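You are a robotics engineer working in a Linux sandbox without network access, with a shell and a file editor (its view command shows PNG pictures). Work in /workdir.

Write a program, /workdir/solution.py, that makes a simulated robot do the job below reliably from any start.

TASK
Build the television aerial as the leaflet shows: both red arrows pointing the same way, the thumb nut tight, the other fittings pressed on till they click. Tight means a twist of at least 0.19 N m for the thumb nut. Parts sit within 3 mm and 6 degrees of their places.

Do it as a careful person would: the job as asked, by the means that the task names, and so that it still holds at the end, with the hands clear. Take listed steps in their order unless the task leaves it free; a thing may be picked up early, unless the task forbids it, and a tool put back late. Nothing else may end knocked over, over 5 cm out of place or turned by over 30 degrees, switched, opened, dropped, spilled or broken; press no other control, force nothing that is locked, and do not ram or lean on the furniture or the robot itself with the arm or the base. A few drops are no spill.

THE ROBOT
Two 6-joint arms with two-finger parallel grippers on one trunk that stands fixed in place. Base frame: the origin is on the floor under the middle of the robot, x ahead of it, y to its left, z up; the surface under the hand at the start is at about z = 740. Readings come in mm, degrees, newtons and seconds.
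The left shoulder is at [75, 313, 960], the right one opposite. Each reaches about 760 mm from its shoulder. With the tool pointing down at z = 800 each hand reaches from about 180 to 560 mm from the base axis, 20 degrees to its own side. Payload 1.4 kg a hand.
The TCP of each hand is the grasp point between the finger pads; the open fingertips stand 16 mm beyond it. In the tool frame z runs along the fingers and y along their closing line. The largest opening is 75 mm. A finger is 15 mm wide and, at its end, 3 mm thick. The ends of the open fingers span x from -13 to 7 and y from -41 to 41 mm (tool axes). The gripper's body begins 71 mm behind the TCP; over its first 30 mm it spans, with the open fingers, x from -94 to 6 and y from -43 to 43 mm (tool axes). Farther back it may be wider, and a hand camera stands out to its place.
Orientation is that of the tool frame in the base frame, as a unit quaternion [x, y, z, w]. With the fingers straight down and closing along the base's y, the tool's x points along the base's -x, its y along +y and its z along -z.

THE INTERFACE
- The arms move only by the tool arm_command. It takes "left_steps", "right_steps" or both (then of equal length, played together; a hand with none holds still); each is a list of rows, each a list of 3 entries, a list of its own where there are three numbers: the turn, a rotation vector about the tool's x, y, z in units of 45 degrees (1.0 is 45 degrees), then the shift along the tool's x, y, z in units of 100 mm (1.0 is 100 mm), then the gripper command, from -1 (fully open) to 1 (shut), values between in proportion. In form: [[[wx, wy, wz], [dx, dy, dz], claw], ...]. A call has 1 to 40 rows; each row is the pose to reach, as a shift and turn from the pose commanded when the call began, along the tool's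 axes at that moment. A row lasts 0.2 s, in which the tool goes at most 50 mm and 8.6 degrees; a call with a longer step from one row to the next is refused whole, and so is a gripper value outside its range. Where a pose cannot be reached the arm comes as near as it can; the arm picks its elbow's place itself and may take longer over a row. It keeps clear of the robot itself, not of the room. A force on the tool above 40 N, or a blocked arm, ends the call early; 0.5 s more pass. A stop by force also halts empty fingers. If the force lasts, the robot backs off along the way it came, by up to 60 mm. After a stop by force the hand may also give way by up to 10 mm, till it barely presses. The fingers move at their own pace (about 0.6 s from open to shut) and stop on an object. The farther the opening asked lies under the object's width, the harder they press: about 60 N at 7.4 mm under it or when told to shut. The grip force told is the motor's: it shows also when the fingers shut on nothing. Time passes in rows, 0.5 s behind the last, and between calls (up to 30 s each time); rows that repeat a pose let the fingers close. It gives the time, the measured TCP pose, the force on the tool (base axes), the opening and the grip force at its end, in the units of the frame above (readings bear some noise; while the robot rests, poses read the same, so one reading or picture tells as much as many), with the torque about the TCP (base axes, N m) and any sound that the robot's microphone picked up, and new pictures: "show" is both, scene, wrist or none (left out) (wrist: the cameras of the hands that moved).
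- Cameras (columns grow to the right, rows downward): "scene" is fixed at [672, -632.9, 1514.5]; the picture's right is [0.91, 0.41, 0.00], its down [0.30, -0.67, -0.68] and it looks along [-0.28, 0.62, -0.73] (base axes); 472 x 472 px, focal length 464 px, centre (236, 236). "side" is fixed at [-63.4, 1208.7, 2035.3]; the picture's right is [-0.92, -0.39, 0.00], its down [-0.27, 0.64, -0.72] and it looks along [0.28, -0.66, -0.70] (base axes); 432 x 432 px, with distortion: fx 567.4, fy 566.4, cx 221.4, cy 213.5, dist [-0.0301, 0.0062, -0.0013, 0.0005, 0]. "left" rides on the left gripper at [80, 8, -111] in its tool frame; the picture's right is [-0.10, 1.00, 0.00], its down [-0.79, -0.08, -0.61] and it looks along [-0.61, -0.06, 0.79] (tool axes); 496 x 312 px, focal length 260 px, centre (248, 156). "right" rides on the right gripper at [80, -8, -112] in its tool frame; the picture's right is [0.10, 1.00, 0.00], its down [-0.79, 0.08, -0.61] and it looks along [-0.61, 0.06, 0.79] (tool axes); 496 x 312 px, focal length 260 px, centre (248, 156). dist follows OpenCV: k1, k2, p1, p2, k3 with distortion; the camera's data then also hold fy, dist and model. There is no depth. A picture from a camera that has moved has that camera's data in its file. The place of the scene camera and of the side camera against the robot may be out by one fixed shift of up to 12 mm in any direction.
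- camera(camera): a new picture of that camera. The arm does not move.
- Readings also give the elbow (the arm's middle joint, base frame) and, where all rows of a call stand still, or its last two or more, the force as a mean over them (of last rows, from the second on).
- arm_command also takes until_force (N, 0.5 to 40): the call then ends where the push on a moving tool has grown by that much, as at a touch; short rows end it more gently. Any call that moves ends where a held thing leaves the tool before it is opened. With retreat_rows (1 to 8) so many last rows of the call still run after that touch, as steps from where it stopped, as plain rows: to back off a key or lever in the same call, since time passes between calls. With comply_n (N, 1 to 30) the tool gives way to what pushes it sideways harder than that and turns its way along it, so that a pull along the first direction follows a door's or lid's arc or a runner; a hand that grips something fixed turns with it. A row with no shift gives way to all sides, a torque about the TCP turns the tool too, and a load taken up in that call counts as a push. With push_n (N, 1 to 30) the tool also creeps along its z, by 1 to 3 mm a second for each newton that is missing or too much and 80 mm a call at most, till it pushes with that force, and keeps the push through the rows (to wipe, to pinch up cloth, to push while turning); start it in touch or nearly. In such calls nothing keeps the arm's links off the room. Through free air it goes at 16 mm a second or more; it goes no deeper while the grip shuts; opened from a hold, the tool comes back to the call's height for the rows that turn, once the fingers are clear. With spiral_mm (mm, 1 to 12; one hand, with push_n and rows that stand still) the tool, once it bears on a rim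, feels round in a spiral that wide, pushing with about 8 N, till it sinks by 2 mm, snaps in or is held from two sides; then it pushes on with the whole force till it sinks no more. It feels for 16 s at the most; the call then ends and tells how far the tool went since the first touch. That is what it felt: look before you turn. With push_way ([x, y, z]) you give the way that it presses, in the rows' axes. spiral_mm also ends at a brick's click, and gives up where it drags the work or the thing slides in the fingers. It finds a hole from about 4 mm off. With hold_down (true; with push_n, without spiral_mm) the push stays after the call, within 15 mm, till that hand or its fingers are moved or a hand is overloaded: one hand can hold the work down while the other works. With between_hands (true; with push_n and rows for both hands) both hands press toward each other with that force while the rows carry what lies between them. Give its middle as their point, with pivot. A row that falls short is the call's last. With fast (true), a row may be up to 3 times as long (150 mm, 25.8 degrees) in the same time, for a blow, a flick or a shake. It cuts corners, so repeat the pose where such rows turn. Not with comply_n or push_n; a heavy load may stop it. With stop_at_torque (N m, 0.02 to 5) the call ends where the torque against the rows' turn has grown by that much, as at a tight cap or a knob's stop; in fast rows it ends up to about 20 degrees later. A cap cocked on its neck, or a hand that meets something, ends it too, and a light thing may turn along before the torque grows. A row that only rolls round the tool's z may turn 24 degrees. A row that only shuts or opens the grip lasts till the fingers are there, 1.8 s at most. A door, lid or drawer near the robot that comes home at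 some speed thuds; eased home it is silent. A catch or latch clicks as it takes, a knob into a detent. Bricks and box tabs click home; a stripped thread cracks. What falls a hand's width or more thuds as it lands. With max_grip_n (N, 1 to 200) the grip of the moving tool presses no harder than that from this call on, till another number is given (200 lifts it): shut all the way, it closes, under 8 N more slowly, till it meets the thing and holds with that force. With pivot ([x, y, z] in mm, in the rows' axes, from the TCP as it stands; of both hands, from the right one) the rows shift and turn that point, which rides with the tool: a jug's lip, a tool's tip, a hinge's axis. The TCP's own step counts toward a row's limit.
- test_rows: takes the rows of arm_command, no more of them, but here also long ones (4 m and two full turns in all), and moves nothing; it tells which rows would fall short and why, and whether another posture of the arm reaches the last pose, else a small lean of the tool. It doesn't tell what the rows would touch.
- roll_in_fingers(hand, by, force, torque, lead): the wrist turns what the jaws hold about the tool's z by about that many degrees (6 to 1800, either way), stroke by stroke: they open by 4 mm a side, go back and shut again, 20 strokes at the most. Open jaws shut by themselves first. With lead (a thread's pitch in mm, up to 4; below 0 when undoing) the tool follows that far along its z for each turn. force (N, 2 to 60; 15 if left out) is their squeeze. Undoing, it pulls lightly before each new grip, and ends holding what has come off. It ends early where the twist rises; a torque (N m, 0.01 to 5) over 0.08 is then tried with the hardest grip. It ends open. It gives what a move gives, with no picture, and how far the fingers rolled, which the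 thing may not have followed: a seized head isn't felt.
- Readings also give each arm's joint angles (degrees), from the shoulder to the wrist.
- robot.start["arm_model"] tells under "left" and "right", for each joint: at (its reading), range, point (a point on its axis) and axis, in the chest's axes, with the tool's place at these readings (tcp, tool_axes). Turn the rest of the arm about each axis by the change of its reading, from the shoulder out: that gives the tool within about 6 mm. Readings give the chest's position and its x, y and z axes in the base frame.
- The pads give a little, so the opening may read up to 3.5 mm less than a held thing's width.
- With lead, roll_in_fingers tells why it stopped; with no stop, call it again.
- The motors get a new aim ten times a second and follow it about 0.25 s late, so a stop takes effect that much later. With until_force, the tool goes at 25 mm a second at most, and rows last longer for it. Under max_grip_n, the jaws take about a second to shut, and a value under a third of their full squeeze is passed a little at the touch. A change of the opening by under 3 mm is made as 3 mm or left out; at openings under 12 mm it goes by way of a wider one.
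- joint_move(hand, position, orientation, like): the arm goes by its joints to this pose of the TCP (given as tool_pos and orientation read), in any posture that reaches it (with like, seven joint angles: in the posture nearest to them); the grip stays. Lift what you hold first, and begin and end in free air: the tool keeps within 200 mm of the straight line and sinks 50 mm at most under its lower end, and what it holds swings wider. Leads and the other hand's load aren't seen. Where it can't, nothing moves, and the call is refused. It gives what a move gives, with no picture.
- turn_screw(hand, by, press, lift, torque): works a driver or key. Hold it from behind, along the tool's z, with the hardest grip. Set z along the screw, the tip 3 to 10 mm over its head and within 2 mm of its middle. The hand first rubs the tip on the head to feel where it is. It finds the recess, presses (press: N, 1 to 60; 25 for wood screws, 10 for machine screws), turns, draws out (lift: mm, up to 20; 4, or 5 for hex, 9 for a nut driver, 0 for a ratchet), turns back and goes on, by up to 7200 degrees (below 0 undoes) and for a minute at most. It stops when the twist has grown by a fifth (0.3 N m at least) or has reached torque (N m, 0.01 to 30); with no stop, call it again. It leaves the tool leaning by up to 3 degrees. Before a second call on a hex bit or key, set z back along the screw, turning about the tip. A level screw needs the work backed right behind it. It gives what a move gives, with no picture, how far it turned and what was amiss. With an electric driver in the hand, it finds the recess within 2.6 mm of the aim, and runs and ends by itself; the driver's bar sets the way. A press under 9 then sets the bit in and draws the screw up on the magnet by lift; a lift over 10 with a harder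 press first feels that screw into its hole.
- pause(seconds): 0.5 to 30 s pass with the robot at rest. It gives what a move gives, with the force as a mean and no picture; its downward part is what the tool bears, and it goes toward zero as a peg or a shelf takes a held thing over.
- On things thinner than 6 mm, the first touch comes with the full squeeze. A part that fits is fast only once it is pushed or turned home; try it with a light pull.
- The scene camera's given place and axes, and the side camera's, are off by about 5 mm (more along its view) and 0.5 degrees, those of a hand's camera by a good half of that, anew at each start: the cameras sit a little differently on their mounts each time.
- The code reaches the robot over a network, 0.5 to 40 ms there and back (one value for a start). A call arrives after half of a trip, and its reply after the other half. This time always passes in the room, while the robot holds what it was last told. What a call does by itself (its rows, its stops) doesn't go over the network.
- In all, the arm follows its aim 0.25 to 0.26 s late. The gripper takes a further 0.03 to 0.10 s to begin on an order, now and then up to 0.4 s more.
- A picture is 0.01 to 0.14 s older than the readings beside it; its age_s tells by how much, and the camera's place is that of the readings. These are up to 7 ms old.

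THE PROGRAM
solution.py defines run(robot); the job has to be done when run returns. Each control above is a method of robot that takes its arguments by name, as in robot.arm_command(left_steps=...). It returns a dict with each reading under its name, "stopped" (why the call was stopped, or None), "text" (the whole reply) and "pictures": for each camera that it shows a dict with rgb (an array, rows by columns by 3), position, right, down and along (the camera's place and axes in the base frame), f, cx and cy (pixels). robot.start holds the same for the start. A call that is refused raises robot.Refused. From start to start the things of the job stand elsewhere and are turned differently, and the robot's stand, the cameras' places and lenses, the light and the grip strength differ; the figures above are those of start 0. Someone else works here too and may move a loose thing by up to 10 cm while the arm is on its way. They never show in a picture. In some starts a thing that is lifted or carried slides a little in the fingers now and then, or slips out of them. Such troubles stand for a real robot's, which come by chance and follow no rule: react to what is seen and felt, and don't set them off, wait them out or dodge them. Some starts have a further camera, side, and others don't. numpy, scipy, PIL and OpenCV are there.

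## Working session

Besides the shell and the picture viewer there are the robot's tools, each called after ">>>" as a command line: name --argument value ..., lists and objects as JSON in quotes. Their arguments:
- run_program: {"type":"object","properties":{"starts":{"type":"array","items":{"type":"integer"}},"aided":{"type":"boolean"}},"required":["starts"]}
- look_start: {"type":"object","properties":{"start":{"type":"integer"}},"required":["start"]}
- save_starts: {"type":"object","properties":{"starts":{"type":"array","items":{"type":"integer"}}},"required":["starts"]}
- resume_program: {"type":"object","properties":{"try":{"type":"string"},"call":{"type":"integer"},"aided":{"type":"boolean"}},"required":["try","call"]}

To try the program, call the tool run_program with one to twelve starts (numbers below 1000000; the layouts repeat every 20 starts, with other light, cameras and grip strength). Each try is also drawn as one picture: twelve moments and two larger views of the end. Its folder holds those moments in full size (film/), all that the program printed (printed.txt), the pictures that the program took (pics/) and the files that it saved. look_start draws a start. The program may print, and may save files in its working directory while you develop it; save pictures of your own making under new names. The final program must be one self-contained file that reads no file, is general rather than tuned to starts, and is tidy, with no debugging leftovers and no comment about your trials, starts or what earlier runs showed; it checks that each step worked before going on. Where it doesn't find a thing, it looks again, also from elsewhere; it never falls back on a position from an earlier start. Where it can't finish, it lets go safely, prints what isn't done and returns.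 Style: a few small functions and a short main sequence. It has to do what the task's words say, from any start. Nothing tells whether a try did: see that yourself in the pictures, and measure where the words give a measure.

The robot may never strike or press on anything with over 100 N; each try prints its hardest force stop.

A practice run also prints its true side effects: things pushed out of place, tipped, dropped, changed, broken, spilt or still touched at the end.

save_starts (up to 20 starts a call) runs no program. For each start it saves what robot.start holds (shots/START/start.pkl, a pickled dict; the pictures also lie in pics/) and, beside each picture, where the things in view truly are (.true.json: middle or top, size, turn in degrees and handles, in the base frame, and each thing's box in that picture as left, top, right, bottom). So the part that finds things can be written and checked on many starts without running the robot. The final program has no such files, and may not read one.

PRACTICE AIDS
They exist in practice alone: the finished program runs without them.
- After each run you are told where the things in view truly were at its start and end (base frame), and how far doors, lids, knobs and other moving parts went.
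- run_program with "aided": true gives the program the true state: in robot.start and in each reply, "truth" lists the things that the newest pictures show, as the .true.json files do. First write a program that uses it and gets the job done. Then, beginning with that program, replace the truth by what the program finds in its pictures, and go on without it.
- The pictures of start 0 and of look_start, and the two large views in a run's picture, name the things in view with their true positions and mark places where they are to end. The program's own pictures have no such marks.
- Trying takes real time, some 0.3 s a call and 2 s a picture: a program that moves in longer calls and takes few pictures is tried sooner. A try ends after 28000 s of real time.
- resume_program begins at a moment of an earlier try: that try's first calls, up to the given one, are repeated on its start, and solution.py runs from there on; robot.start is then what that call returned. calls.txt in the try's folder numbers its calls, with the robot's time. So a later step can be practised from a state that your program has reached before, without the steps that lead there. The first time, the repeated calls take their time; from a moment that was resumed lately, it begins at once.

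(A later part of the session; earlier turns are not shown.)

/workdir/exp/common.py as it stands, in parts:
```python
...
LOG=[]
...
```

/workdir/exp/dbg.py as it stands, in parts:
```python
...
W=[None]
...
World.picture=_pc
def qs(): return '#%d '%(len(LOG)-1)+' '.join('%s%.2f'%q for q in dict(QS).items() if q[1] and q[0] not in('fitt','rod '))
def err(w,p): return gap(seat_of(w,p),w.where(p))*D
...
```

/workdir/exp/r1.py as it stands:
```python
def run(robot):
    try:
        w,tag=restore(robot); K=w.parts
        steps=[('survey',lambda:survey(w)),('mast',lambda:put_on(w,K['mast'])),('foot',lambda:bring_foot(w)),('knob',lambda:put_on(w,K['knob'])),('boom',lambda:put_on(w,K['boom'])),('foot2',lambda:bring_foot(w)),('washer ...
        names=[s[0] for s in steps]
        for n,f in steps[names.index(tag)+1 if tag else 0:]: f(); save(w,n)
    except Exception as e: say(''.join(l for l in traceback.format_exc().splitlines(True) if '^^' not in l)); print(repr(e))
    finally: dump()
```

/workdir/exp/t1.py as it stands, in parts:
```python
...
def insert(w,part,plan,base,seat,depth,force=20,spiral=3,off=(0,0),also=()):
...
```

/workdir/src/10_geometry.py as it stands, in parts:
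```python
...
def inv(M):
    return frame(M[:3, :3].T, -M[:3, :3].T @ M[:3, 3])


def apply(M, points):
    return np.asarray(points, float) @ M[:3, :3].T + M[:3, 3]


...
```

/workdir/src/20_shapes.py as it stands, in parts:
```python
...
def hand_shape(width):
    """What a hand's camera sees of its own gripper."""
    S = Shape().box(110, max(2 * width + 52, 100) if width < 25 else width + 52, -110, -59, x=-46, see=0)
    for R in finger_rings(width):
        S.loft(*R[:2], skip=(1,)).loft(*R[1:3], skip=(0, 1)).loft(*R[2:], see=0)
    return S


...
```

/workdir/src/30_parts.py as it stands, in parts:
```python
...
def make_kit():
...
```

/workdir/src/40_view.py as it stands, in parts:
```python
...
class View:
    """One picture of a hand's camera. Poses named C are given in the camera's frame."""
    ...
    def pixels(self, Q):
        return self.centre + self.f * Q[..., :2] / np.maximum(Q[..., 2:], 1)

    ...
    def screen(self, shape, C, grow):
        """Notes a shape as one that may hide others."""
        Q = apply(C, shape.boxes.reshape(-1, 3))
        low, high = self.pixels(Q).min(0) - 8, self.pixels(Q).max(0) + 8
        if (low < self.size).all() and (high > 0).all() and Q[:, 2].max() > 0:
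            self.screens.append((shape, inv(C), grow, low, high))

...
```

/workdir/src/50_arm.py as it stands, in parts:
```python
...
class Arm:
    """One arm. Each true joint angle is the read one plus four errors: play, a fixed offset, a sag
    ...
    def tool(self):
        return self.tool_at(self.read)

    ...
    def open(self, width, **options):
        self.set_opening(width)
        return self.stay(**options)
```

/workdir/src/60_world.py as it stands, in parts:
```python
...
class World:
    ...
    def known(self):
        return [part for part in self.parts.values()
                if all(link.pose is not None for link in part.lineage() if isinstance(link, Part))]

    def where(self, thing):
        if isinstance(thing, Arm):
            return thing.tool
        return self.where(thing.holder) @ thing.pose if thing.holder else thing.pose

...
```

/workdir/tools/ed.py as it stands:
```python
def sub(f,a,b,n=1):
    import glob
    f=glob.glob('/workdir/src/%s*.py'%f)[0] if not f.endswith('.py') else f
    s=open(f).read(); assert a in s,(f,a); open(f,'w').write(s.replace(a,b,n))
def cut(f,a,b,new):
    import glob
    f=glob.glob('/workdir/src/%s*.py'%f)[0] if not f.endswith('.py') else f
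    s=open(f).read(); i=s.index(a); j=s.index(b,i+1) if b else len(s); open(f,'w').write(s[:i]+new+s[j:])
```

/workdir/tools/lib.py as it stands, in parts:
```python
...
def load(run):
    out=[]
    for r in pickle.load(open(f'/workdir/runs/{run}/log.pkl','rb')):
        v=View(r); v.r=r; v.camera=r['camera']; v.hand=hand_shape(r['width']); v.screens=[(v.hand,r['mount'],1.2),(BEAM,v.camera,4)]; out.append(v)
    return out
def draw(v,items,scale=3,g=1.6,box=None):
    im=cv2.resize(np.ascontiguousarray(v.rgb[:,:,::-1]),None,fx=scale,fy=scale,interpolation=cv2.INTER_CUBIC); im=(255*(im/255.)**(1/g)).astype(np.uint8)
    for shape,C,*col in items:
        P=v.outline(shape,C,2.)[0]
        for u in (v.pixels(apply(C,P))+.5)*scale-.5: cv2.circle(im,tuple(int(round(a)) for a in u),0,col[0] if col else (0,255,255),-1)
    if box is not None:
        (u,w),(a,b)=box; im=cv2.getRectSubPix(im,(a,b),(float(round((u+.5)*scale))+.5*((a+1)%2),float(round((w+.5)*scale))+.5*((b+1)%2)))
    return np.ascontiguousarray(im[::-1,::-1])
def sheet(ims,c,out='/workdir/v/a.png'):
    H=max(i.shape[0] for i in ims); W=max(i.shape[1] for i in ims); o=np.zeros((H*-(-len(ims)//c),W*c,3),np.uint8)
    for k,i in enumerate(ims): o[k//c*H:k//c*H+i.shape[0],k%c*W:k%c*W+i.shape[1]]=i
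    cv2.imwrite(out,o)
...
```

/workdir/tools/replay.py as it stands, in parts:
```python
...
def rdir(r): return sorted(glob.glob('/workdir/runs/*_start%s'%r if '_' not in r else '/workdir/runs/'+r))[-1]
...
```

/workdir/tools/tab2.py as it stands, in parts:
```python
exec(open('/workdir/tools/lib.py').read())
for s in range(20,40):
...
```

```bash
cd /workdir && ./lg 20 | grep -v " see "; ./lg 21 | grep -v " see \| load "; ./lg 23 | grep -v " see \| load "
```

```text
== /workdir/runs/030_start20
 31.4 SAVED survey call 15
 54.6 examine True mast(415 -199 816 y87 t1) T(418 -199 815 y-92 t0 z748) #14
 54.6 plan mast right final 24.6 [40.6, 40.6] [15. 26. 103. 42. 3. 17.] [33. 50. 63. 58. -5. -28.] cpu0.1
 64.1 hold 24.1 [-1.2 0.3 0.2] [-0. -0.56 0.91 -0.13 0. 0. ]
 66.9 load #17 foot0.80 mast0.80 [0.56 -0.89 0.74 -0.88 -0.33 0.48] 24.1
 70.8 load #18 foot0.88 mast0.83 [0.5 -0.37 1.05 -0.72 -0.29 0.45] 24.1 (array([1.5, -1. , 0.6]),)
 72.4 load #19 foot0.89 mast0.83 [0.46 -0.27 1.27 -0.77 -0.26 0.47] 24.1 (array([0.8, -0.9, 0.8]),)
 76.8 above [0.46 -0.5 -0.07 0.01 -0.16 0.09] [-0. -0.23 0.4 -0.26 0.15 0.07]
 81.4 entered [0.14 0.03 2.15 -0.16 0.2 0.08] [1.3 -0.2 3.1]
 88.0 ! right None ['heard: snap'] False [0.9 0.3 15.4] 24.1
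 89.3 pressed True [-0.05 -0.16 1.24 -0.83 0.2 0.12]
 92.4 SITS mast(468 -45 814 y151 t1) T(468 -45 815 y-29 t0 z748) [0.06 0.17 -0.13 0.19 -0.24 -0.15]
 92.4 SAVED mast call 39
 119.3 slid right [466.63 -44.86 -29.01] [430. 40. 72.] slant20 foot(437 28 760 y70 t1) T(438 28 759 y70 t0 z740)
 119.3 SAVED foot call 50
 128.6 examine True knob(346 -393 752 y2 t36) T(351 -394 753 y-172 t32 z739) #25
 128.6 plan knob right final 22 [38, 38] [-19. 38. 110. 48. -14. -86.] [22. 51. 84. 47. -20. 87.] cpu0.4
 136.4 hold 22.0 [0.3 -1.2 1.3] [-0.99 -1.72 -3.09 -0. 0. 0. ]
 139.2 load #28 knob0.55 [-1.81 -2.6 2.17 -10.03 5.61 -0.26] 22.0
 145.3 load #29 foot0.78 knob0.75 [-1.89 -2.77 3.07 -10.11 5.77 -0.3 ] 22.0 (array([1.1, -1. , -3.7]),)
 146.9 load #30 foot0.83 knob0.68 [-1.96 -2.86 3.78 -9.92 5.81 -0.33] 22.0 (array([1. , -1.3, -3.5]),)
 148.3 above [-0.54 0.01 0.81 0.15 0.01 -0.13] [-0.09 0.12 0.03 -0.04 -0.13 -0.22]
 151.9 entered [-0.52 -0.31 6.34 -0.19 0.11 0. ] [0.3 -0.5 3.5]
 162.5 pressed False [0.84 2.1 -1.78 -0.09 -0.11 -0. ]
 162.5 Traceback (most recent call last):
<run_path>.Trouble: the knob doesn't click

== /workdir/runs/030_start21
 28.8 SAVED survey call 15
 55.6 examine True mast(438 -142 816 y90 t1) T(439 -143 815 y-90 t0 z748) #14
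 55.6 plan mast right final 24.6 [40.6, 40.6] [30. 12. 136. -13. 23. 21.] [51. 57. 60. 31. 39. 44.] cpu0.2
 67.9 hold 24.1 [-0.3 0.4 0.9] [-0. 0.42 0.34 -0.16 0. -0. ]
 79.7 above [-0.66 0.48 -0.52 0.18 0.17 0.02] [0.02 -0.14 0.25 -0.35 0.07 0.01]
 84.4 entered [-0.01 -0.57 2.64 -0.31 -0.25 -0.09] [-0.1 0.7 2.2]
 91.5 ! right stopped in row 4 (right hand): the arm was blocked; the commanded pose is now the measured one ['heard: snap'] False [0.3 0.7 0.1] 24.1
 94.1 pressed True [1.41 -0.18 1.53 -0.64 -0.59 0.55]
 97.0 SITS mast(504 103 816 y85 t1) T(505 102 815 y-95 t0 z748) [-0.13 0.11 1.06 0.53 -0.08 -0. ]
 97.0 SAVED mast call 40
 97.0 SAVED foot call 40
 106.7 examine True knob(366 -128 759 y-3 t5) T(369 -130 756 y-44 t0 z748) #22
 106.7 plan knob right final 22 [38, 38] [39. 25. 133. 2. 30. 51.] [34. 51. 84. 7. -13. -16.] cpu0.5
 115.8 hold 22.4 [0.7 -1.5 0.2] [-0.45 0.12 -0.68 0.03 0.11 -0. ]
 127.0 above [-0.28 0.43 0.3 0.28 -0.12 0.17] [0.11 0.06 -0.04 -0.09 0.41 0.04]
 128.9 rim [-0.89 0.48 9.31] -> [-1.8 0.66 9.75] [-1.4 -0.1 1.8]
 136.7 stirred [-1.54 0.92 6.67 0.23 0.18 -0. ] [1.9 1.8 -0.7]
 138.4 entered [-1.31 1.06 1.36 0.41 0.21 -0. ] [-5.4 -3.8 4.2]
 141.0 ! right None ['heard: snap'] False [0.7 0.9 9.7] 22.4
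 142.3 pressed True [-0.97 2.82 0.56 -0.01 0.09 0. ]
 145.2 SITS knob(513 41 776 y70 t1) T(514 39 776 y29 t0 z768) [-0.37 0.24 0.37 -0.06 1.17 0. ]
 145.2 SAVED knob call 61
 154.1 examine True boom(356 110 749 y-83 t0) T(358 111 749 y-83 t0 z740) #29
 154.1 plan boom left final 22 [38, 38] [-40. 48. 93. 46. -7. 42.] [-15. 51. 59. 70. 10. -100.] cpu0.0
 163.0 hold 21.4 [-2.9 1.4 2.8] [0.81 0. -1.19 0. 0.09 -0. ]
 177.7 above [0.4 0.08 -1.02 -0.01 -0.15 -0.03] [0.01 0.01 -0.21 0.17 0.15 -0.03]
 180.0 above [-0.4 0.23 1.44 -0.14 -0.06 -0.03] [0.08 0.22 -0.05 -0.04 0.09 0.05]
 181.9 rim [0.16 -0.28 10.18] -> [0.02 -0.02 10.79] [-0.3 0.5 -0.2]
 189.6 stirred [0.08 -0.14 11.08 0.05 0.2 0.1 ] [-0.1 -1.2 -0.9]
 193.0 above [0.09 -0.1 0.13 0.11 0.03 -0.01] [-0.03 -0.17 0.33 -0.27 -0.05 -0.04]
 194.9 rim [-0.11 0.02 11.29] -> [-0.08 -0.04 11.13] [0.8 -1.1 1.3]
 202.7 stirred [0.05 0.06 12.26 -0.03 0.25 0.31] [0.7 -0.2 0.4]
 209.2 above [0.74 0.67 -1.81 0.18 -0.03 0.03] [-0.07 -0.02 -0.37 0.19 -0. -0.04]
 211.1 rim [2.98 -0.27 11.99] -> [3.08 -0.47 11.48] [4. -1.6 2.3]
 218.9 stirred [1.53 0.64 10.25 0.14 -0.06 -0.14] [-0.5 -0.2 -1. ]
 222.4 above [-0.06 -0.26 -0.02 -0.19 -0.02 0.12] [0.02 0.22 -0.4 0.38 0.06 0.14]
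 224.4 rim [-2.17 -0.5 12.15] -> [-2.04 -0.72 11.5 ] [1.6 0.4 2.1]
 232.1 stirred [-2.21 -1.35 11.4 -0.3 0.18 -0.04] [0.8 0. 0.8]
 236.5 above [-0.5 -0.13 0.77 -0.04 0.03 -0.05] [0.05 -0.01 0.19 -0.12 -0.02 -0. ]
 238.4 rim [-0.25 1.19 10.53] -> [-0.3 1.27 10.78] [0.3 -0.3 0.9]
 246.1 stirred [0.31 0.57 10.99 -0.4 -0.06 0.14] [-0.1 1. -0.3]
 250.0 above [0.19 0.16 -1.31 0.23 0.23 0.26] [-0.11 -0.09 -0.2 0.13 -0.26 0.17]
 251.9 rim [0.24 -1.38 11.57] -> [0.3 -1.48 11.24] [1.6 0.4 1.7]
 259.8 stirred [-0.52 -1.59 11.74 -0.2 0.35 -0.28] [5.9 -1.1 0.9]
 266.6 above [-1.06 0.94 -0.44 0.08 -0.01 -0.22] [0.14 0.02 -0.13 0.01 -0.01 -0.08]
 268.5 rim [2.41 1.55 10.93] -> [2.4 1.56 10.97] [1.6 0.2 2.1]
 276.3 stirred [2.09 1.13 7.77 -0.25 0.2 0.04] [6.4 -2.3 -0.3]
 278.2 entered [0.39 0.8 -0.2 -0.1 0.2 -0.14] [-0.5 -0.4 0.6]
 282.1 pressed True [1.43 0.32 -0.09 0.09 0.23 0.25]
 285.0 SITS boom(505 106 868 y85 t1) T(505 106 868 y85 t0 z858) [0.28 0.18 0.33 0.17 -0.17 0.09]
 285.0 SAVED boom call 121
 300.9 Traceback (most recent call last):
<run_path>.Trouble: the fingers have missed the mast

== /workdir/runs/030_start23
 31.7 SAVED survey call 15
 56.3 examine True mast(279 -248 816 y90 t0) T(280 -248 815 y-90 t0 z748) #14
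 56.3 plan mast right final 15.6 [31.6, 31.6] [22. 5. 131. 44. -0. -68.] [36. 44. 75. 62. -0. 91.] cpu0.2
 67.8 hold 15.1 [-0.9 -0.2 -0.1] [0.7 -0. 1.31 -0. -0.25 0. ]
 82.8 above [-0.22 -0.43 -0.15 -0.07 -0.09 0.09] [-0.08 -0.02 0.02 -0.07 -0.09 0. ]
 84.7 rim [-0.18 0.42 19.45] -> [-0.37 0.41 19.87] [0.4 0.3 -0.8]
 92.5 stirred [1.09 -0.06 16.64 0.07 -0.18 -0.34] [-1.3 -0.3 -1.3]
 95.2 entered [0.79 0.7 2.84 0.31 -0.18 -0.28] [0.5 0.5 2.1]
 100.5 ! right None ['heard: snap'] False [0.4 0.1 14.3] 15.1
 101.8 pressed True [1.08 1.23 1.74 0.9 -0.12 -0.29]
 104.7 SITS mast(378 -1 814 y-55 t1) T(379 -1 815 y125 t0 z748) [-0.26 -0.27 -0.57 -0.53 0.07 -0.05]
 104.7 SAVED mast call 39
 104.7 SAVED foot call 39
 109.3 examine True knob(322 -225 757 y5 t5) T(324 -226 756 y103 t0 z748) #21
 109.3 plan knob right final 22 [38, 38] [15. 21. 134. 13. 9. 39.] [36. 50. 79. 47. 19. 75.] cpu1.3
 118.6 hold 22.3 [-0.3 -0.4 0.2] [-0.54 0.31 -1.06 0.19 0.33 -0. ]
 127.8 above [0.11 0.04 0.5 -0.05 -0.05 0.14] [-0.02 0.05 0.02 -0.02 -0.06 0.13]
 129.8 rim [-1.55 0.25 9.03] -> [-2.88 1.06 10.16] [-0.7 -0.5 0.4]
 137.5 stirred [-1.61 0.6 5.37 0.2 0.16 -0. ] [-3.4 -2.3 -0.7]
 139.2 entered [-1.91 1.08 5.39 0.29 0.17 -0. ] [-0.7 -0.2 3.2]
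 149.9 pressed False [-2.28 1.21 4.49 0.09 0.42 -0. ]
 149.9 Traceback (most recent call last):
<run_path>.Trouble: the knob doesn't click
```

```bash
cd /workdir && cat > tools/show.py <<'E'
"""show.py start:part:idx,idx ... : crops with the outlines as they stood when each next picture was taken"""
exec(open('/workdir/tools/lib.py').read())
import sys
sys.path.insert(0,'/workdir/tools'); from replay import rdir
K=make_kit(); ims=[]; sc=float(sys.argv[1]); n=int(sys.argv[2])
for arg in sys.argv[3:]:
    s,names,idx=arg.split(':'); L=pickle.load(open(rdir(s)+'/log.pkl','rb')); names=names.split(',')
    for i in map(int,idx.split(',')):
        r=dict(L[i]); r['rgb']=cv2.imdecode(r['rgb'],1); v=View(r); P=r.get('after') or r['poses']; cam=r.get('cam2',r['camera']); v.screen(hand_shape(r['width']),inv(r['mount']),1)
        items=[(K[m].shape,inv(cam)@P[m],((0,255,255),(255,255,0),(255,0,255))[k%3]) for k,m in enumerate(names) if m in P]
        for S,C,_ in items: v.screen(S,C,.3)
        c=v.pixels(apply(items[0][1],K[names[0]].middle)) if items and names[0] in P else v.size/2
        im=draw(v,items,sc,1.5,(c,(n,n)) if n else None); cv2.putText(im,'%s #%d'%(s,i),(3,12),0,.45,(255,255,255)); ims.append(im)
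sheet(ims,min(len(ims),max(1,1250//ims[0].shape[1])))
E
python - <<'E'
exec(open('/workdir/tools/ed.py').read())
f='/workdir/exp/dbg.py'
sub(f,"def qs():","""def stamp():
    w=W[0]
    if LOG and w:
        a=w.arms[LOG[-1]['hand']=='right']; LOG[-1].update(after={p.name:w.where(p) for p in w.known()},cam2=a.tool@a.mount,mount=a.mount)
_c2=Arm.call
def _call2(self,*a,**k):
    if LOG and 'after' not in LOG[-1]: stamp()
    return _c2(self,*a,**k)
Arm.call=_call2
def qs():""")
E
python tools/show.py 4 300 23:knob:21,22,23,24 20:knob:25,26,27,28 21:mast,boom,knob:-2,-1; python - <<'E'
import pickle,numpy as np
exec(open('/workdir/tools/lib.py').read())
T=pickle.load(open('/workdir/runs/030_start21/tape.pkl','rb'))
for k in list(range(30,36))+list(range(123,128)):
    n,a,r=T[k]; h='right' if 'right_steps' in a else 'left'; s=a.get(h+'_steps'); print(k,r['t'],h,s and (np.array(s[-1][0])*45,np.array(s[-1][1])*100,round(s[-1][2],2)),r[h+'_ft_force'],r[h+'_width'],r[h+'_joint angles'] if k>100 else '',r['stopped'] and 1)
E
```

```text
30 81.7 right (array([ 0.14,  0.09, -0.14]), array([ 8.73, -1.25,  6.76]), 1.0) [-0.9, 0.3, 0.4] 24.1  None
31 84.4 right (array([ 0.,  0., -0.]), array([14.19, -1.18, 11.79]), 1.0) [-0.1, 0.7, 2.2] 24.1  None
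32 85.7 right (array([ 3.06,  7.46, -5.36]), array([ 50.52, -23.77,  10.08]), 1.0) [-3.3, -3.9, 6.3] 24.1  None
33 87.0 right (array([ 0.97,  3.48, -2.32]), array([23.52, -8.7 ,  8.21]), 1.0) [-0.4, -1.6, 8.9] 24.1  None
34 88.4 right (array([ 0.74,  2.07, -1.57]), array([14.88, -5.28,  4.76]), 1.0) [0.3, 0.6, 12.3] 24.1  None
35 89.7 right (array([ 0.83,  2.01, -1.26]), array([14.89, -5.61,  4.71]), 1.0) [0.9, 1.5, 14.9] 24.1  None
123 294.8 left (array([0.56, 0.61, 0.03]), array([ 1.71, -1.53, 32.07]), 0.16) [-0.8, -0.2, 1.2] 31.4 [21.0, 51.4, 0.0, 55.3, 68.6, 70.1, -72.3] None
124 296.0 left (array([0.02, 0.21, 0.1 ]), array([ 0.58, -0.49,  7.5 ]), 0.16) [0.3, -0.6, 1.1] 31.4 [21.3, 51.6, 0.0, 56.8, 67.0, 70.1, -72.0] None
125 297.5 left (array([-0.01,  0.26,  0.1 ]), array([ 0.42,  0.1 , 10.14]), 0.16) [0.2, 0.0, 0.8] 31.4 [21.7, 52.1, 0.0, 58.2, 65.2, 70.3, -72.2] None
126 298.5 left (array([0, 0, 0]), array([0, 0, 0]), 1.0) [-0.6, 1.6, 1.5] 20.5 [21.8, 52.1, 0.0, 58.2, 65.1, 70.5, -72.2] None
127 299.4 left (array([0, 0, 0]), array([0, 0, 0]), 0.16) [-1.5, 0.9, -0.3] 31.7 [21.8, 52.4, 0.0, 57.7, 65.5, 70.5, -71.8] None
```

View /workdir/v/a.png

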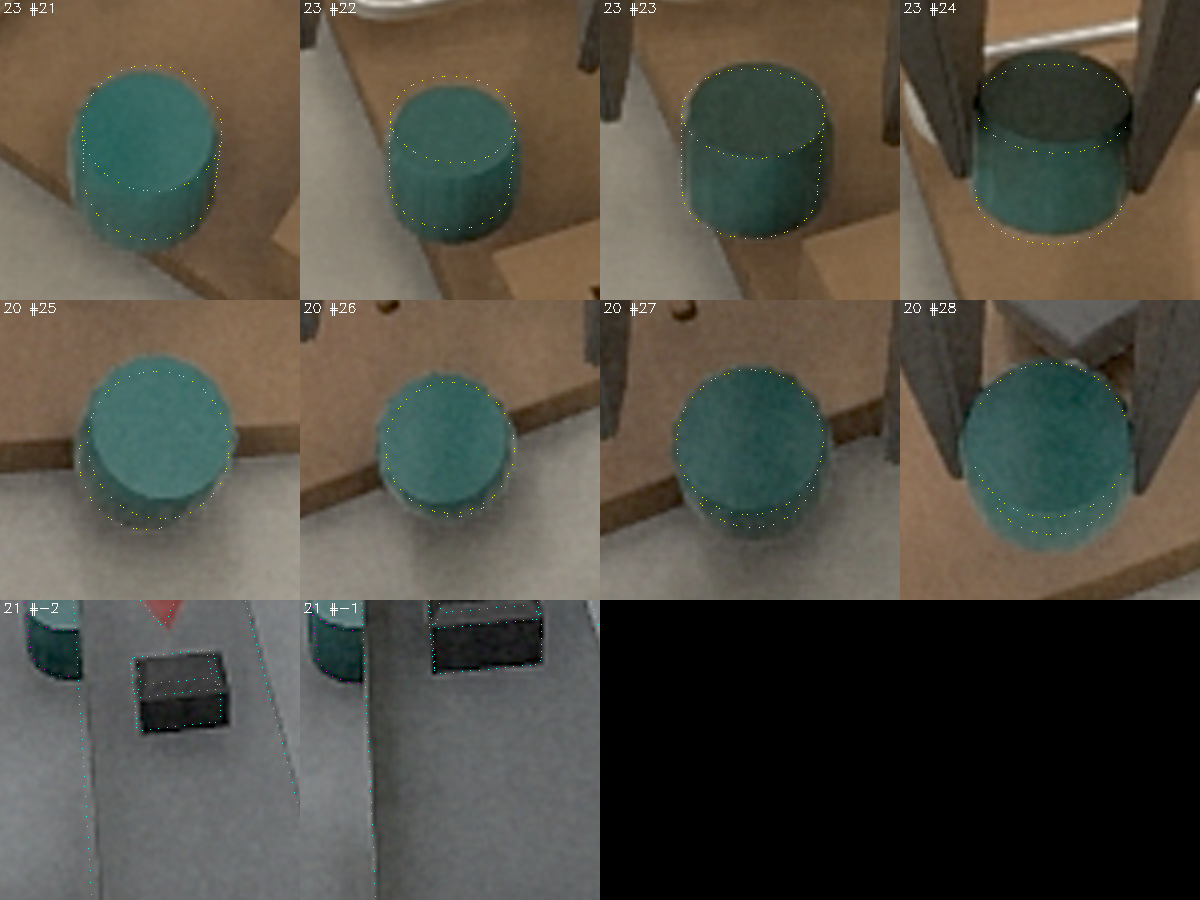

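```bash
cd /workdir; wc -l src/*.py exp/r1.py exp/dbg.py exp/common.py; cat src/10_*.py src/20_*.py src/30_*.py
```

```text
   147 src/10_geometry.py
   122 src/20_shapes.py
   178 src/30_parts.py
   173 src/40_view.py
   167 src/50_arm.py
   232 src/60_world.py
   107 src/70_moves.py
   182 src/75_find.py
   106 src/77_search.py
   168 src/80_plan.py
   202 src/82_hands.py
   126 src/84_foot.py
    22 src/86_nut.py
    13 src/89_job.py
     8 exp/r1.py
   102 exp/dbg.py
    63 exp/common.py
  2118 total
"""Builds the set-top aerial with two arms, guided by the cameras on the hands.

Lengths are in mm, angles in degrees, poses are 4 x 4 matrices in the base frame.
"""
import itertools

import cv2
import numpy as np

TABLE = 740.0
BOARD = 748.0
X, Y, Z = np.eye(3)


class Trouble(Exception):
    """Something didn't go as it should."""


# ---------------------------------------------------------------- poses

def frame(R=np.eye(3), p=(0, 0, 0)):
    M = np.eye(4)
    M[:3, :3], M[:3, 3] = R, p
    return M


def shift(*p):
    return frame(p=np.ravel(p))


def turn(axis, degrees=1.0):
    return frame(cv2.Rodrigues(np.radians(degrees) * np.asarray(axis, float))[0])


def inv(M):
    return frame(M[:3, :3].T, -M[:3, :3].T @ M[:3, 3])


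def apply(M, points):
    return np.asarray(points, float) @ M[:3, :3].T + M[:3, 3]


def norm(v):
    return np.sqrt((np.asarray(v) ** 2).sum(-1))


def unit(v):
    return v / (norm(v)[..., None] + 1e-12)


def step(v):
    """The pose made of a shift and a rotation vector in radians."""
    return frame(cv2.Rodrigues(v[3:])[0], v[:3])


def gap(A, B):
    """The step that leads from pose A to pose B, in the axes of A."""
    D = inv(A) @ B
    return np.concatenate([D[:3, 3], cv2.Rodrigues(D[:3, :3])[0][:, 0]])


def apart(A, B):
    """Distance and angle between two poses."""
    g = gap(A, B)
    return norm(g[:3]), np.degrees(norm(g[3:]))


def between(A, B, t):
    return A @ step(gap(A, B) * t)


def adjoint(M):
    """Carries a small step from the frame M into the frame that M is given in."""
    A = np.zeros((6, 6))
    A[:3, :3] = A[3:, 3:] = M[:3, :3]
    A[:3, 3:] = np.cross(M[:3, 3], M[:3, :3].T).T
    return A


def spread(*sigmas, about=np.eye(4)):
    """Covariance of a pose from six deviations, taken in the frame `about`."""
    A = adjoint(about) * np.concatenate([sigmas[:3], np.radians(sigmas[3:])])
    return A @ A.T


def yaw_of(M):
    return np.degrees(np.arctan2(M[1, 0], M[0, 0]))


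def aligning(a, b):
    """The least turn that takes direction a to direction b."""
    axis = np.cross(a, b)
    return turn(unit(axis), np.degrees(np.arctan2(norm(axis), np.dot(a, b))))


def pointing(p, yaw=0, pitch=0, lean=0):
    """A tool at p with its fingers down, then pitched forward and leant sideways."""
    return shift(p) @ turn(Z, yaw) @ turn(Y, 180 - pitch) @ turn(X, lean)


# ---------------------------------------------------------------- arm model

SIDE = {'left': 1, 'right': -1}
LOW = np.array([-148, -88, 33, -88, -88, -118.])
HIGH = np.array([148, 118, 175, 88, 88, 118.])
JOINT_AXES = (2, 1, 1, 1, 0, 2)
LINKS = ((20, 0, 0), (0, 0, 264), (-60, 0, 245), (0, 0, 74), (0, 0, 0))
TCP = shift(44, 0, 166.6)


def shoulder(hand):
    return np.array([60, 300 * SIDE[hand], 960.])


def chain(hand, q):
    """The frames of the six joints, and the tool's."""
    M, frames = np.eye(4), []
    for link, axis, angle in zip((shoulder(hand),) + LINKS, JOINT_AXES, np.radians(q)):
        A, i, j = shift(link), (axis + 1) % 3, (axis + 2) % 3
        A[i, i] = A[j, j] = np.cos(angle)
        A[j, i], A[i, j] = np.sin(angle), -np.sin(angle)
        M = M @ A
        frames.append(M)
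    return frames + [M @ TCP]


def forward(hand, q):
    return chain(hand, q)[-1]


def inverse(hand, G):
    """Joint angles for one tool pose or a stack of them; out of reach the elbow is straight."""
    R = G[..., :3, :3]
    W = G[..., :3, 3] - R @ TCP[:3, 3] - shoulder(hand)
    azimuth = np.arctan2(W[..., 1], W[..., 0])
    c, s = np.cos(azimuth)[..., None], np.sin(azimuth)[..., None]
    out, side = c * R[..., 0, :] + s * R[..., 1, :], c * R[..., 1, :] - s * R[..., 0, :]
    pitch = np.arctan2(out[..., 2], R[..., 2, 2]) % (2 * np.pi)
    a = norm(W[..., :2]) - 20 - 74 * np.sin(pitch)
    b = W[..., 2] - 74 * np.cos(pitch)
    fore = np.hypot(60, 245)
    bend = np.arccos(np.clip((a * a + b * b - 264 ** 2 - fore ** 2) / (2 * 264 * fore), -1, 1))
    upper = np.arctan2(a, b) - np.arctan2(fore * np.sin(bend), 264 + fore * np.cos(bend))
    elbow = bend + np.arctan2(60, 245)
    return np.degrees(np.stack([azimuth, upper, elbow, pitch - upper - elbow,
                                -np.arcsin(np.clip(side[..., 2], -1, 1)),
                                np.arctan2(side[..., 0], side[..., 1])], -1))


# ---------------------------------------------------------------- shapes

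def rect(a, b, z, x=0, y=0, r=0):
    """The corners of a level rectangle, rounded by r."""
    arc = np.linspace(0, 1, 9 if r > 8 else 4 if r else 1)
    return np.array([[x + i * (a / 2 - r) + r * np.cos(t), y + j * (b / 2 - r) + r * np.sin(t), z]
                     for k, (i, j) in enumerate(((1, 1), (-1, 1), (-1, -1), (1, -1)))
                     for t in (k + arc) * np.pi / 2])


def ring(d, z, x=0, y=0):
    t = np.linspace(0, 2 * np.pi, 32 if d > 12 else 16, endpoint=False)
    return np.c_[x + d / 2 * np.cos(t), y + d / 2 * np.sin(t), z + 0 * t]


def cuboid(low, high):
    (x, y, _), (a, b, _) = np.add(low, high) / 2, np.subtract(high, low)
    return np.r_[rect(a, b, low[2], x, y), rect(a, b, high[2], x, y)]


class Shape:
    """Convex solids, with the edges that a camera can see of them and a box round each."""

    def __init__(self):
        self.solids, self.boxes, self.edges = [], np.zeros((0, 8, 3)), np.zeros((0, 14))

    def loft(self, *rings, skip=(), see=1.0, solid=True):
        V = np.array(rings, float)
        W, middle = np.roll(V, -1, 1), V.mean((0, 1))
        N = unit(np.cross(W[1:] - V[:-1], V[1:] - W[:-1]))
        N *= np.sign(((V[1:] + W[:-1] - 2 * middle) * N).sum(-1))[..., None]
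        caps = []
        for R in (V[0], V[-1]):
            n = unit(np.cross(R - R.mean(0), np.roll(R, -1, 0) - R.mean(0)).sum(0))
            caps.append(n * np.sign(n @ (R[0] - middle)))
        faces = np.r_[N.reshape(-1, 3), caps]
        if solid:
            self.solids.append(np.c_[faces, -(V.reshape(-1, 3) @ faces.T).max(0)])
        self.boxes = np.r_[self.boxes, [cuboid(V.min((0, 1)), V.max((0, 1)))]]
        if see:
            bands = np.concatenate([[0 * N[0] + caps[0]], N, [0 * N[0] + caps[1]]])
            for k in sorted(set(range(len(V))) - set(skip)):
                self.add(V[k], W[k], bands[k], bands[k + 1], see)
            for k in range(len(N)):
                self.add(V[k], V[k + 1], N[k], np.roll(N[k], 1, 0), see)
        return self

    def add(self, a, b, n1, n2, weight, sharp=False):
        self.edges = np.r_[self.edges, np.c_[a, b, n1, n2, ((n1 * n2).sum(1) < .8) | sharp, np.full(len(a), weight)]]

    def mark(self, outline, normal=Z, see=1.0):
        """An outline that is printed on a face, or a hole in it."""
        R = np.array(outline, float)
        self.add(R, np.roll(R, -1, 0), 0 * R + normal, 0 * R + normal, see, True)
        return self

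    def box(self, a, b, z0, z1, x=0, y=0, r=0, **options):
        return self.loft(rect(a, b, z0, x, y, r), rect(a, b, z1, x, y, r), **options)

    def disc(self, d, z0, z1, x=0, y=0, **options):
        return self.loft(ring(d, z0, x, y), ring(d, z1, x, y), **options)

    def bar(self, d, a, b, **options):
        R = apply(aligning(Z, unit(np.subtract(b, a))), ring(d, 0))
        return self.loft(R + a, R + b, **options)


def finger_rings(width):
    for s in (1, -1):
        yield [np.array([[6.8, s * (width / 2 + inner), z], [6.8, s * (width / 2 + outer), z],
                         [far, s * (width / 2 + outer), z], [far, s * (width / 2 + inner), z]])
               for far, inner, outer, z in ((-4.7, -.2, 2.6, 15.8), (-28.4, .8, 7.2, -10.3),
                                            (-57.9, 2.9, 20.95, -43.25), (-94, 3, 26, -58))]


def hand_shape(width):
    """What a hand's camera sees of its own gripper."""
    S = Shape().box(110, max(2 * width + 52, 100) if width < 25 else width + 52, -110, -59, x=-46, see=0)
    for R in finger_rings(width):
        S.loft(*R[:2], skip=(1,)).loft(*R[1:3], skip=(0, 1)).loft(*R[2:], see=0)
    return S


def hand_bodies(width):
    """Fingers, palm, motor, camera stalk and camera, each by its eight corners in the tool frame."""
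    half = max(46, width / 2 + 27)
    return np.array([np.r_[a, b] for R in finger_rings(width) for a, b in zip(R, R[1:])] + [
        cuboid((-95, -half, -92), (9, half, -57)), cuboid((-95, -30, -200), (-14, 30, -92)),
        cuboid((-14, -12, -134), (80, 12, -122)), cuboid((70, -22, -143), (108, 22, -101))])


WRIST = cuboid((-100, -32, -30), (32, 32, 104))
FOREARM = cuboid((-92, -35, 0), (-28, 35, 270))
UPPER_ARM = cuboid((-50, -55, 0), (50, 55, 264))
POST = cuboid((-60, -60, -110), (60, 60, 55))
FAR = 40.0


def as_boxes(bodies):
    """Middles, axes and half sizes of cuboids given by their corners."""
    spans = (bodies[:, [0, 0, 4]] - bodies[:, [1, 3, 0]]) / 2
    return bodies.mean(1), unit(spans).transpose(0, 2, 1), norm(spans)


def separation(bodies, boxes):
    """The least gap between eight-cornered bodies and boxes, up to FAR; negative if they overlap."""
    middle, axes, half = boxes
    V = (bodies[:, None] - middle[:, None]) @ axes
    rough = np.maximum(V.min(2) - half, -half - V.max(2)).max(-1)
    i, j = np.nonzero(rough < FAR)
    if not len(i):
        return FAR
    V = V[i, j]
    E = V[:, [1, 3, 4, 5, 6, 7]] - V[:, [0, 0, 0, 1, 2, 3]]
    A = np.concatenate([np.cross(E[:, [0, 0, 1, 0, 1]], E[:, [1, 2, 3, 4, 5]]),
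                        np.cross(E[:, :, None], np.eye(3)).reshape(-1, 18, 3)], 1)
    size = norm(A)
    D, extent = A @ V.transpose(0, 2, 1), (np.abs(A) * half[j, None]).sum(-1)
    fine = np.where(size > 1e-3, (np.maximum(D.min(2), -D.max(2)) - extent) / (size + 1e-9), -1e3)
    return min(FAR, np.maximum(rough[i, j], fine.max(1)).min())


# ---------------------------------------------------------------- the kit

STUDS = dict(reflector=-178, dipole=-128, red=-82, orange=-46, yellow=46, green=81, blue=116, purple=151, white=186)
ROD_LENGTHS = dict(red=171, orange=161, yellow=151, green=141, blue=131, purple=121, white=111)
SHINY = .2
PAD = np.array([1, 0, 10.])


def foot_shape():
    top = 28.3
    S = Shape().box(200, 120, 1.3, top, r=30).box(204, 123.8, 0, 1.3, r=32).mark(rect(25.2, 16, top))
    half = [[31.5, 9.4, top], [61.5, 9.4, top], [61.5, 23.7, top]]
    S.mark(half + [[86.5, 0, top]] + [[x, -y, z] for x, y, z in half[::-1]])
    return S.loft(ring(5.7, top, -62, -15), ring(5.7, 38.2, -62, -15), ring(4.1, 39.2, -62, -15))


def boom_shape():
    S = Shape().box(390, 21.9, 1.2, 12, x=3, r=3.5).mark(rect(14.6, 10.7, 12))
    S.box(386, 20, 0, 1.2, x=3, see=0).mark([[18.7, 6.9, 12], [33.7, 0, 12], [18.7, -6.9, 12]])
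    for x in STUDS.values():
        S.loft(rect(5.6, 9.5, 12, x), rect(5.6, 9.5, 17.4, x), rect(4, 7.9, 18.4, x))
    return S


def mast_shape():
    return Shape().box(24.4, 15.5, 0, 109.5).box(13.6, 9.7, 109.5, 120).disc(5.5, 120, 133.5, see=.4)


def rod_shape(length):
    S = Shape().box(14, 20, 0, 24).mark(rect(7, 11, 0), -Z, .7)
    seam = rect(14, 20, 7)
    for a, b in zip(seam, np.roll(seam, -1, 0)):
        side = unit((a + b) * [1, 1, 0])[None]
        S.add(a[None], b[None], side, side, .25, True)
    for s in (1, -1):
        S.bar(4.5, (0, 10 * s, 13), (0, length / 2 * s, 13), skip=(0,), see=SHINY)
    return S


def dipole_shape():
    S = Shape().box(35.6, 48, 0, 23.6, solid=False).box(35.6, 48, 0, 15, see=0)
    S.mark(rect(30.1, 42.4, 23.6)).mark(rect(22.2, 33, 16))
    for s in (1, -1):
        S.box(2.8, 48, 0, 23.6, x=16.4 * s, see=0).box(35.6, 2.8, 0, 23.6, y=22.6 * s, see=0)
        S.disc(5.8, 16, 17.9, y=10.1 * s, skip=(0,)).bar(4.5, (-8, 108 * s, 15), (8, 108 * s, 15), see=0)
        for x in (-11.4, 11.4):
            S.bar(4.5, (x, 24 * s, 15), (x, 102 * s, 15), skip=(0, 1), see=SHINY)
    return S


def reflector_shape():
    S = Shape().box(13.8, 23, 0, 14.5).box(9.4, 14.8, 14.5, 98)
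    for z in (12, 34, 56, 78):
        S.bar(3.8, (0, -105.4, z), (0, 105.4, z), skip=(0, 1), see=SHINY)
    for y in (-105.4, 105.4):
        S.bar(3.2, (0, y, 12), (0, y, 78), skip=(0, 1), see=SHINY)
    return S


def lid_shape():
    return Shape().box(35.7, 47.8, 6.2, 13, r=2).box(29, 41, 0, 6.2, see=.3)


def washer_shape():
    return Shape().disc(25, 0, 4.6).mark(ring(6, 4.6))


def nut_shape():
    return Shape().disc(26.1, 4, 14).disc(14, 0, 4, see=0).mark(ring(12, 14)).mark(ring(5.3, 14), see=.5)


def knob_shape():
    return Shape().disc(21.8, 0, 16).mark(ring(6.5, 0), -Z)


def fittings_board_shape():
    S = Shape().box(290, 220, 0, 8).box(39.8, 49.5, 8, 22, -55, 80.3)
    for y in (50, -10, -70):
        S.box(5, 5, 8, 12.5, -115, y, see=0)
    return S


def rod_board_shape():
    S = Shape().box(290.6, 180.5, 0, 8)
    for x in range(-126, 127, 42):
        S.box(5.6, 9.5, 8, 12.5, x, see=0)
    return S


def grips(point, yaw, width, pitches, price=0, short=0):
    """Ways to hold a part by a point: the tool's pose in the part's frame, the width held and a price."""
    return [(pointing(point, yaw, pitch) @ shift(-PAD - short * Z), width, price) for pitch in pitches]


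def by_the_ends(z, width, pitches):
    """Ways to hold a part that lies on its side by its top and its bottom."""
    return [(shift(0, 0, z) @ turn(X, side) @ grip, *rest)
            for side in (90, -90) for grip, *rest in grips((0, 0, 0), 0, width, pitches, 5, 2)]


def ways_to_hold(name):
    across, along, every, upright = 0, 90, range(-170, 181, 10), range(-30, 61, 10)
    if name in ROD_LENGTHS:
        corners = [a * s for a in (0, 15, 30, 39, 48, 57, 66, 114, 123, 132, 141, 150, 165) for s in (1, -1)][1:]
        return (grips((0, 0, 13), along, 14, upright) + grips((0, 0, 13), across, 20, corners, 25, 9.6)
                + by_the_ends(12, 24, range(45, 136, 15)))
    return dict(
        boom=[way for yaw in (0, 180) for way in grips((0, 0, 8.5), yaw, 22, (-10, 0, 10, 20))
              + grips((0, 0, 10), yaw, 22, (-20, 30, 40), 5)],
        mast=grips((0, 0, 92), across, 15.6, every) + grips((0, 0, 92), along, 24.6, every)
        + grips((0, 0, 96), across, 15.6, every, 12, 3) + grips((0, 0, 60), across, 15.6, every, 8)
        + grips((0, 0, 60), along, 24.6, every, 8),
        dipole=grips((0, 0, 11), along, 35.6, upright),
        reflector=grips((0, 0, 82), along, 9.6, upright) + grips((0, 0, 90), across, 15, upright)
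        + grips((0, 0, 90), across, 15, every, 20, 2),
        lid=grips((0, 0, 12.5), along, 35.7, range(-20, 41, 10)) + grips((0, 0, 12.5), across, 47.8, range(-20, 41, 10)),
        washer=grips((0, 0, 6.6), across, 25, [0]) + grips((0, 0, 7.4), across, 25, (-8, 8), 6)
        + grips((0, 0, 8), across, 25, [16], 14) + grips((0, 0, 8.3), across, 25, [25], 30),
        nut=grips((0, 0, 10), across, 26.3, range(-10, 31, 10)) + grips((0, 0, 9), across, 26.3, every, 20, 2)
        + by_the_ends(7, 14, [0]),
        knob=grips((0, 0, 10.5), across, 22, range(-30, 41, 10)) + grips((0, 0, 8), across, 22, every, 10, 2)
        + by_the_ends(8, 16, [0])).get(name, [])


# Colours as shares of the table's, each with the range of brightness that it is seen in.
GREY, BLACK, WOOD = ((.62, .65, .7), .25, .82), ((.15, .14, .13), 0, .3), ((.65, .48, .34), .2, .75)
PAINT = dict(red=((.81, .26, .23), .1, .8), orange=((.97, .51, .17), .15, .9), yellow=((1.05, .89, .27), .2, 1.2),
             green=((.3, .56, .29), .08, .7), blue=((.33, .45, .79), .12, .9), purple=((.45, .3, .62), .1, .8),
             white=((.94, .94, .93), .35, 1.6))


class Part:
    """A thing of the kit. Its pose is given in the frame of the arm or part that holds it, if there is one."""

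    def __init__(self, name, shape, symmetry, colours, falls=(), body=0, arrow=None, tip=0, home=None):
        self.name, self.shape, self.colours, self.arrow = name, shape, colours, arrow
        self.ways, self.tip, self.home = ways_to_hold(name), tip, home
        self.turns = np.array([turn(Z, a) for a in np.arange(symmetry) * 360 / symmetry])
        self.body = shape.boxes[body]
        self.middle = self.body.mean(0)
        self.rests = [self.resting(M) for M in (np.eye(4), *falls)]
        self.pose = self.holder = self.state = self.last = None
        self.base, self.seat, self.depth, self.force = None, None, 0, 0

    def resting(self, M):
        """The part turned by M, standing on z = 0 with its middle over the origin."""
        M = M @ shift(-self.middle)
        return shift(0, 0, -apply(M, self.shape.boxes)[..., 2].min()) @ M

    def lineage(self):
        return [self] + (self.holder.lineage() if isinstance(self.holder, Part) else [self.holder] if self.holder else [])


def make_kit():
    SIDEWAYS, FORWARD, OVER = turn(X, 90), turn(Y, 90), turn(X, 180)
    parts = [
        Part('foot', foot_shape(), 1, [GREY, PAINT['red']], arrow=(58, 0, 28.4)),
        Part('fittings board', fittings_board_shape(), 1, [WOOD]),
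        Part('rod board', rod_board_shape(), 2, [WOOD]),
        Part('boom', boom_shape(), 1, [GREY, PAINT['red']], (SIDEWAYS, inv(SIDEWAYS), OVER), arrow=(23.7, 0, 12.1)),
        Part('dipole', dipole_shape(), 2, [BLACK, PAINT['green']], (OVER, FORWARD), home=shift(40, 0, 8)),
        Part('mast', mast_shape(), 2, [BLACK], (SIDEWAYS, FORWARD), home=shift(-55, 80.3, 8) @ turn(Z, 90)),
        Part('reflector', reflector_shape(), 2, [BLACK], (FORWARD,), body=1, home=shift(120, 0, 8)),
        Part('knob', knob_shape(), 24, [((.25, .56, .58), .1, .9)], (SIDEWAYS, OVER), tip=20),
        Part('lid', lid_shape(), 2, [((.43, .44, .48), .1, .62)], (OVER,)),
        Part('nut', nut_shape(), 24, [((.28, .28, .29), 0, .45), PAINT['yellow']], (OVER, SIDEWAYS), tip=20),
        Part('washer', washer_shape(), 24, [((.86, .88, .91), .4, 3)])]
    parts += [Part(name, rod_shape(length), 2, [PAINT[name]], (FORWARD, OVER), tip=15)
              for name, length in ROD_LENGTHS.items()]
    kit = {part.name: part for part in parts}
    places = [('mast', 'foot', (0, 0, 8.3), 20, 28), ('knob', 'foot', (-62, -15, 28.5), 10.5, 24),
              ('boom', 'mast', (0, 0, 109.5), 11, 0), ('washer', 'boom', (0, 0, 12), 12, 0), ('nut', 'boom', (0, 0, 16.6), 7.4, 0),
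              ('lid', 'dipole', (0, 0, 17.4), 6.2, 24)] + [(name, 'boom', (x, 0, 12), 6.4, 24) for name, x in STUDS.items()]
    for name, base, seat, depth, force in places:
        kit[name].base, kit[name].seat, kit[name].depth, kit[name].force = kit[base], shift(seat), depth, force
    return kit
```

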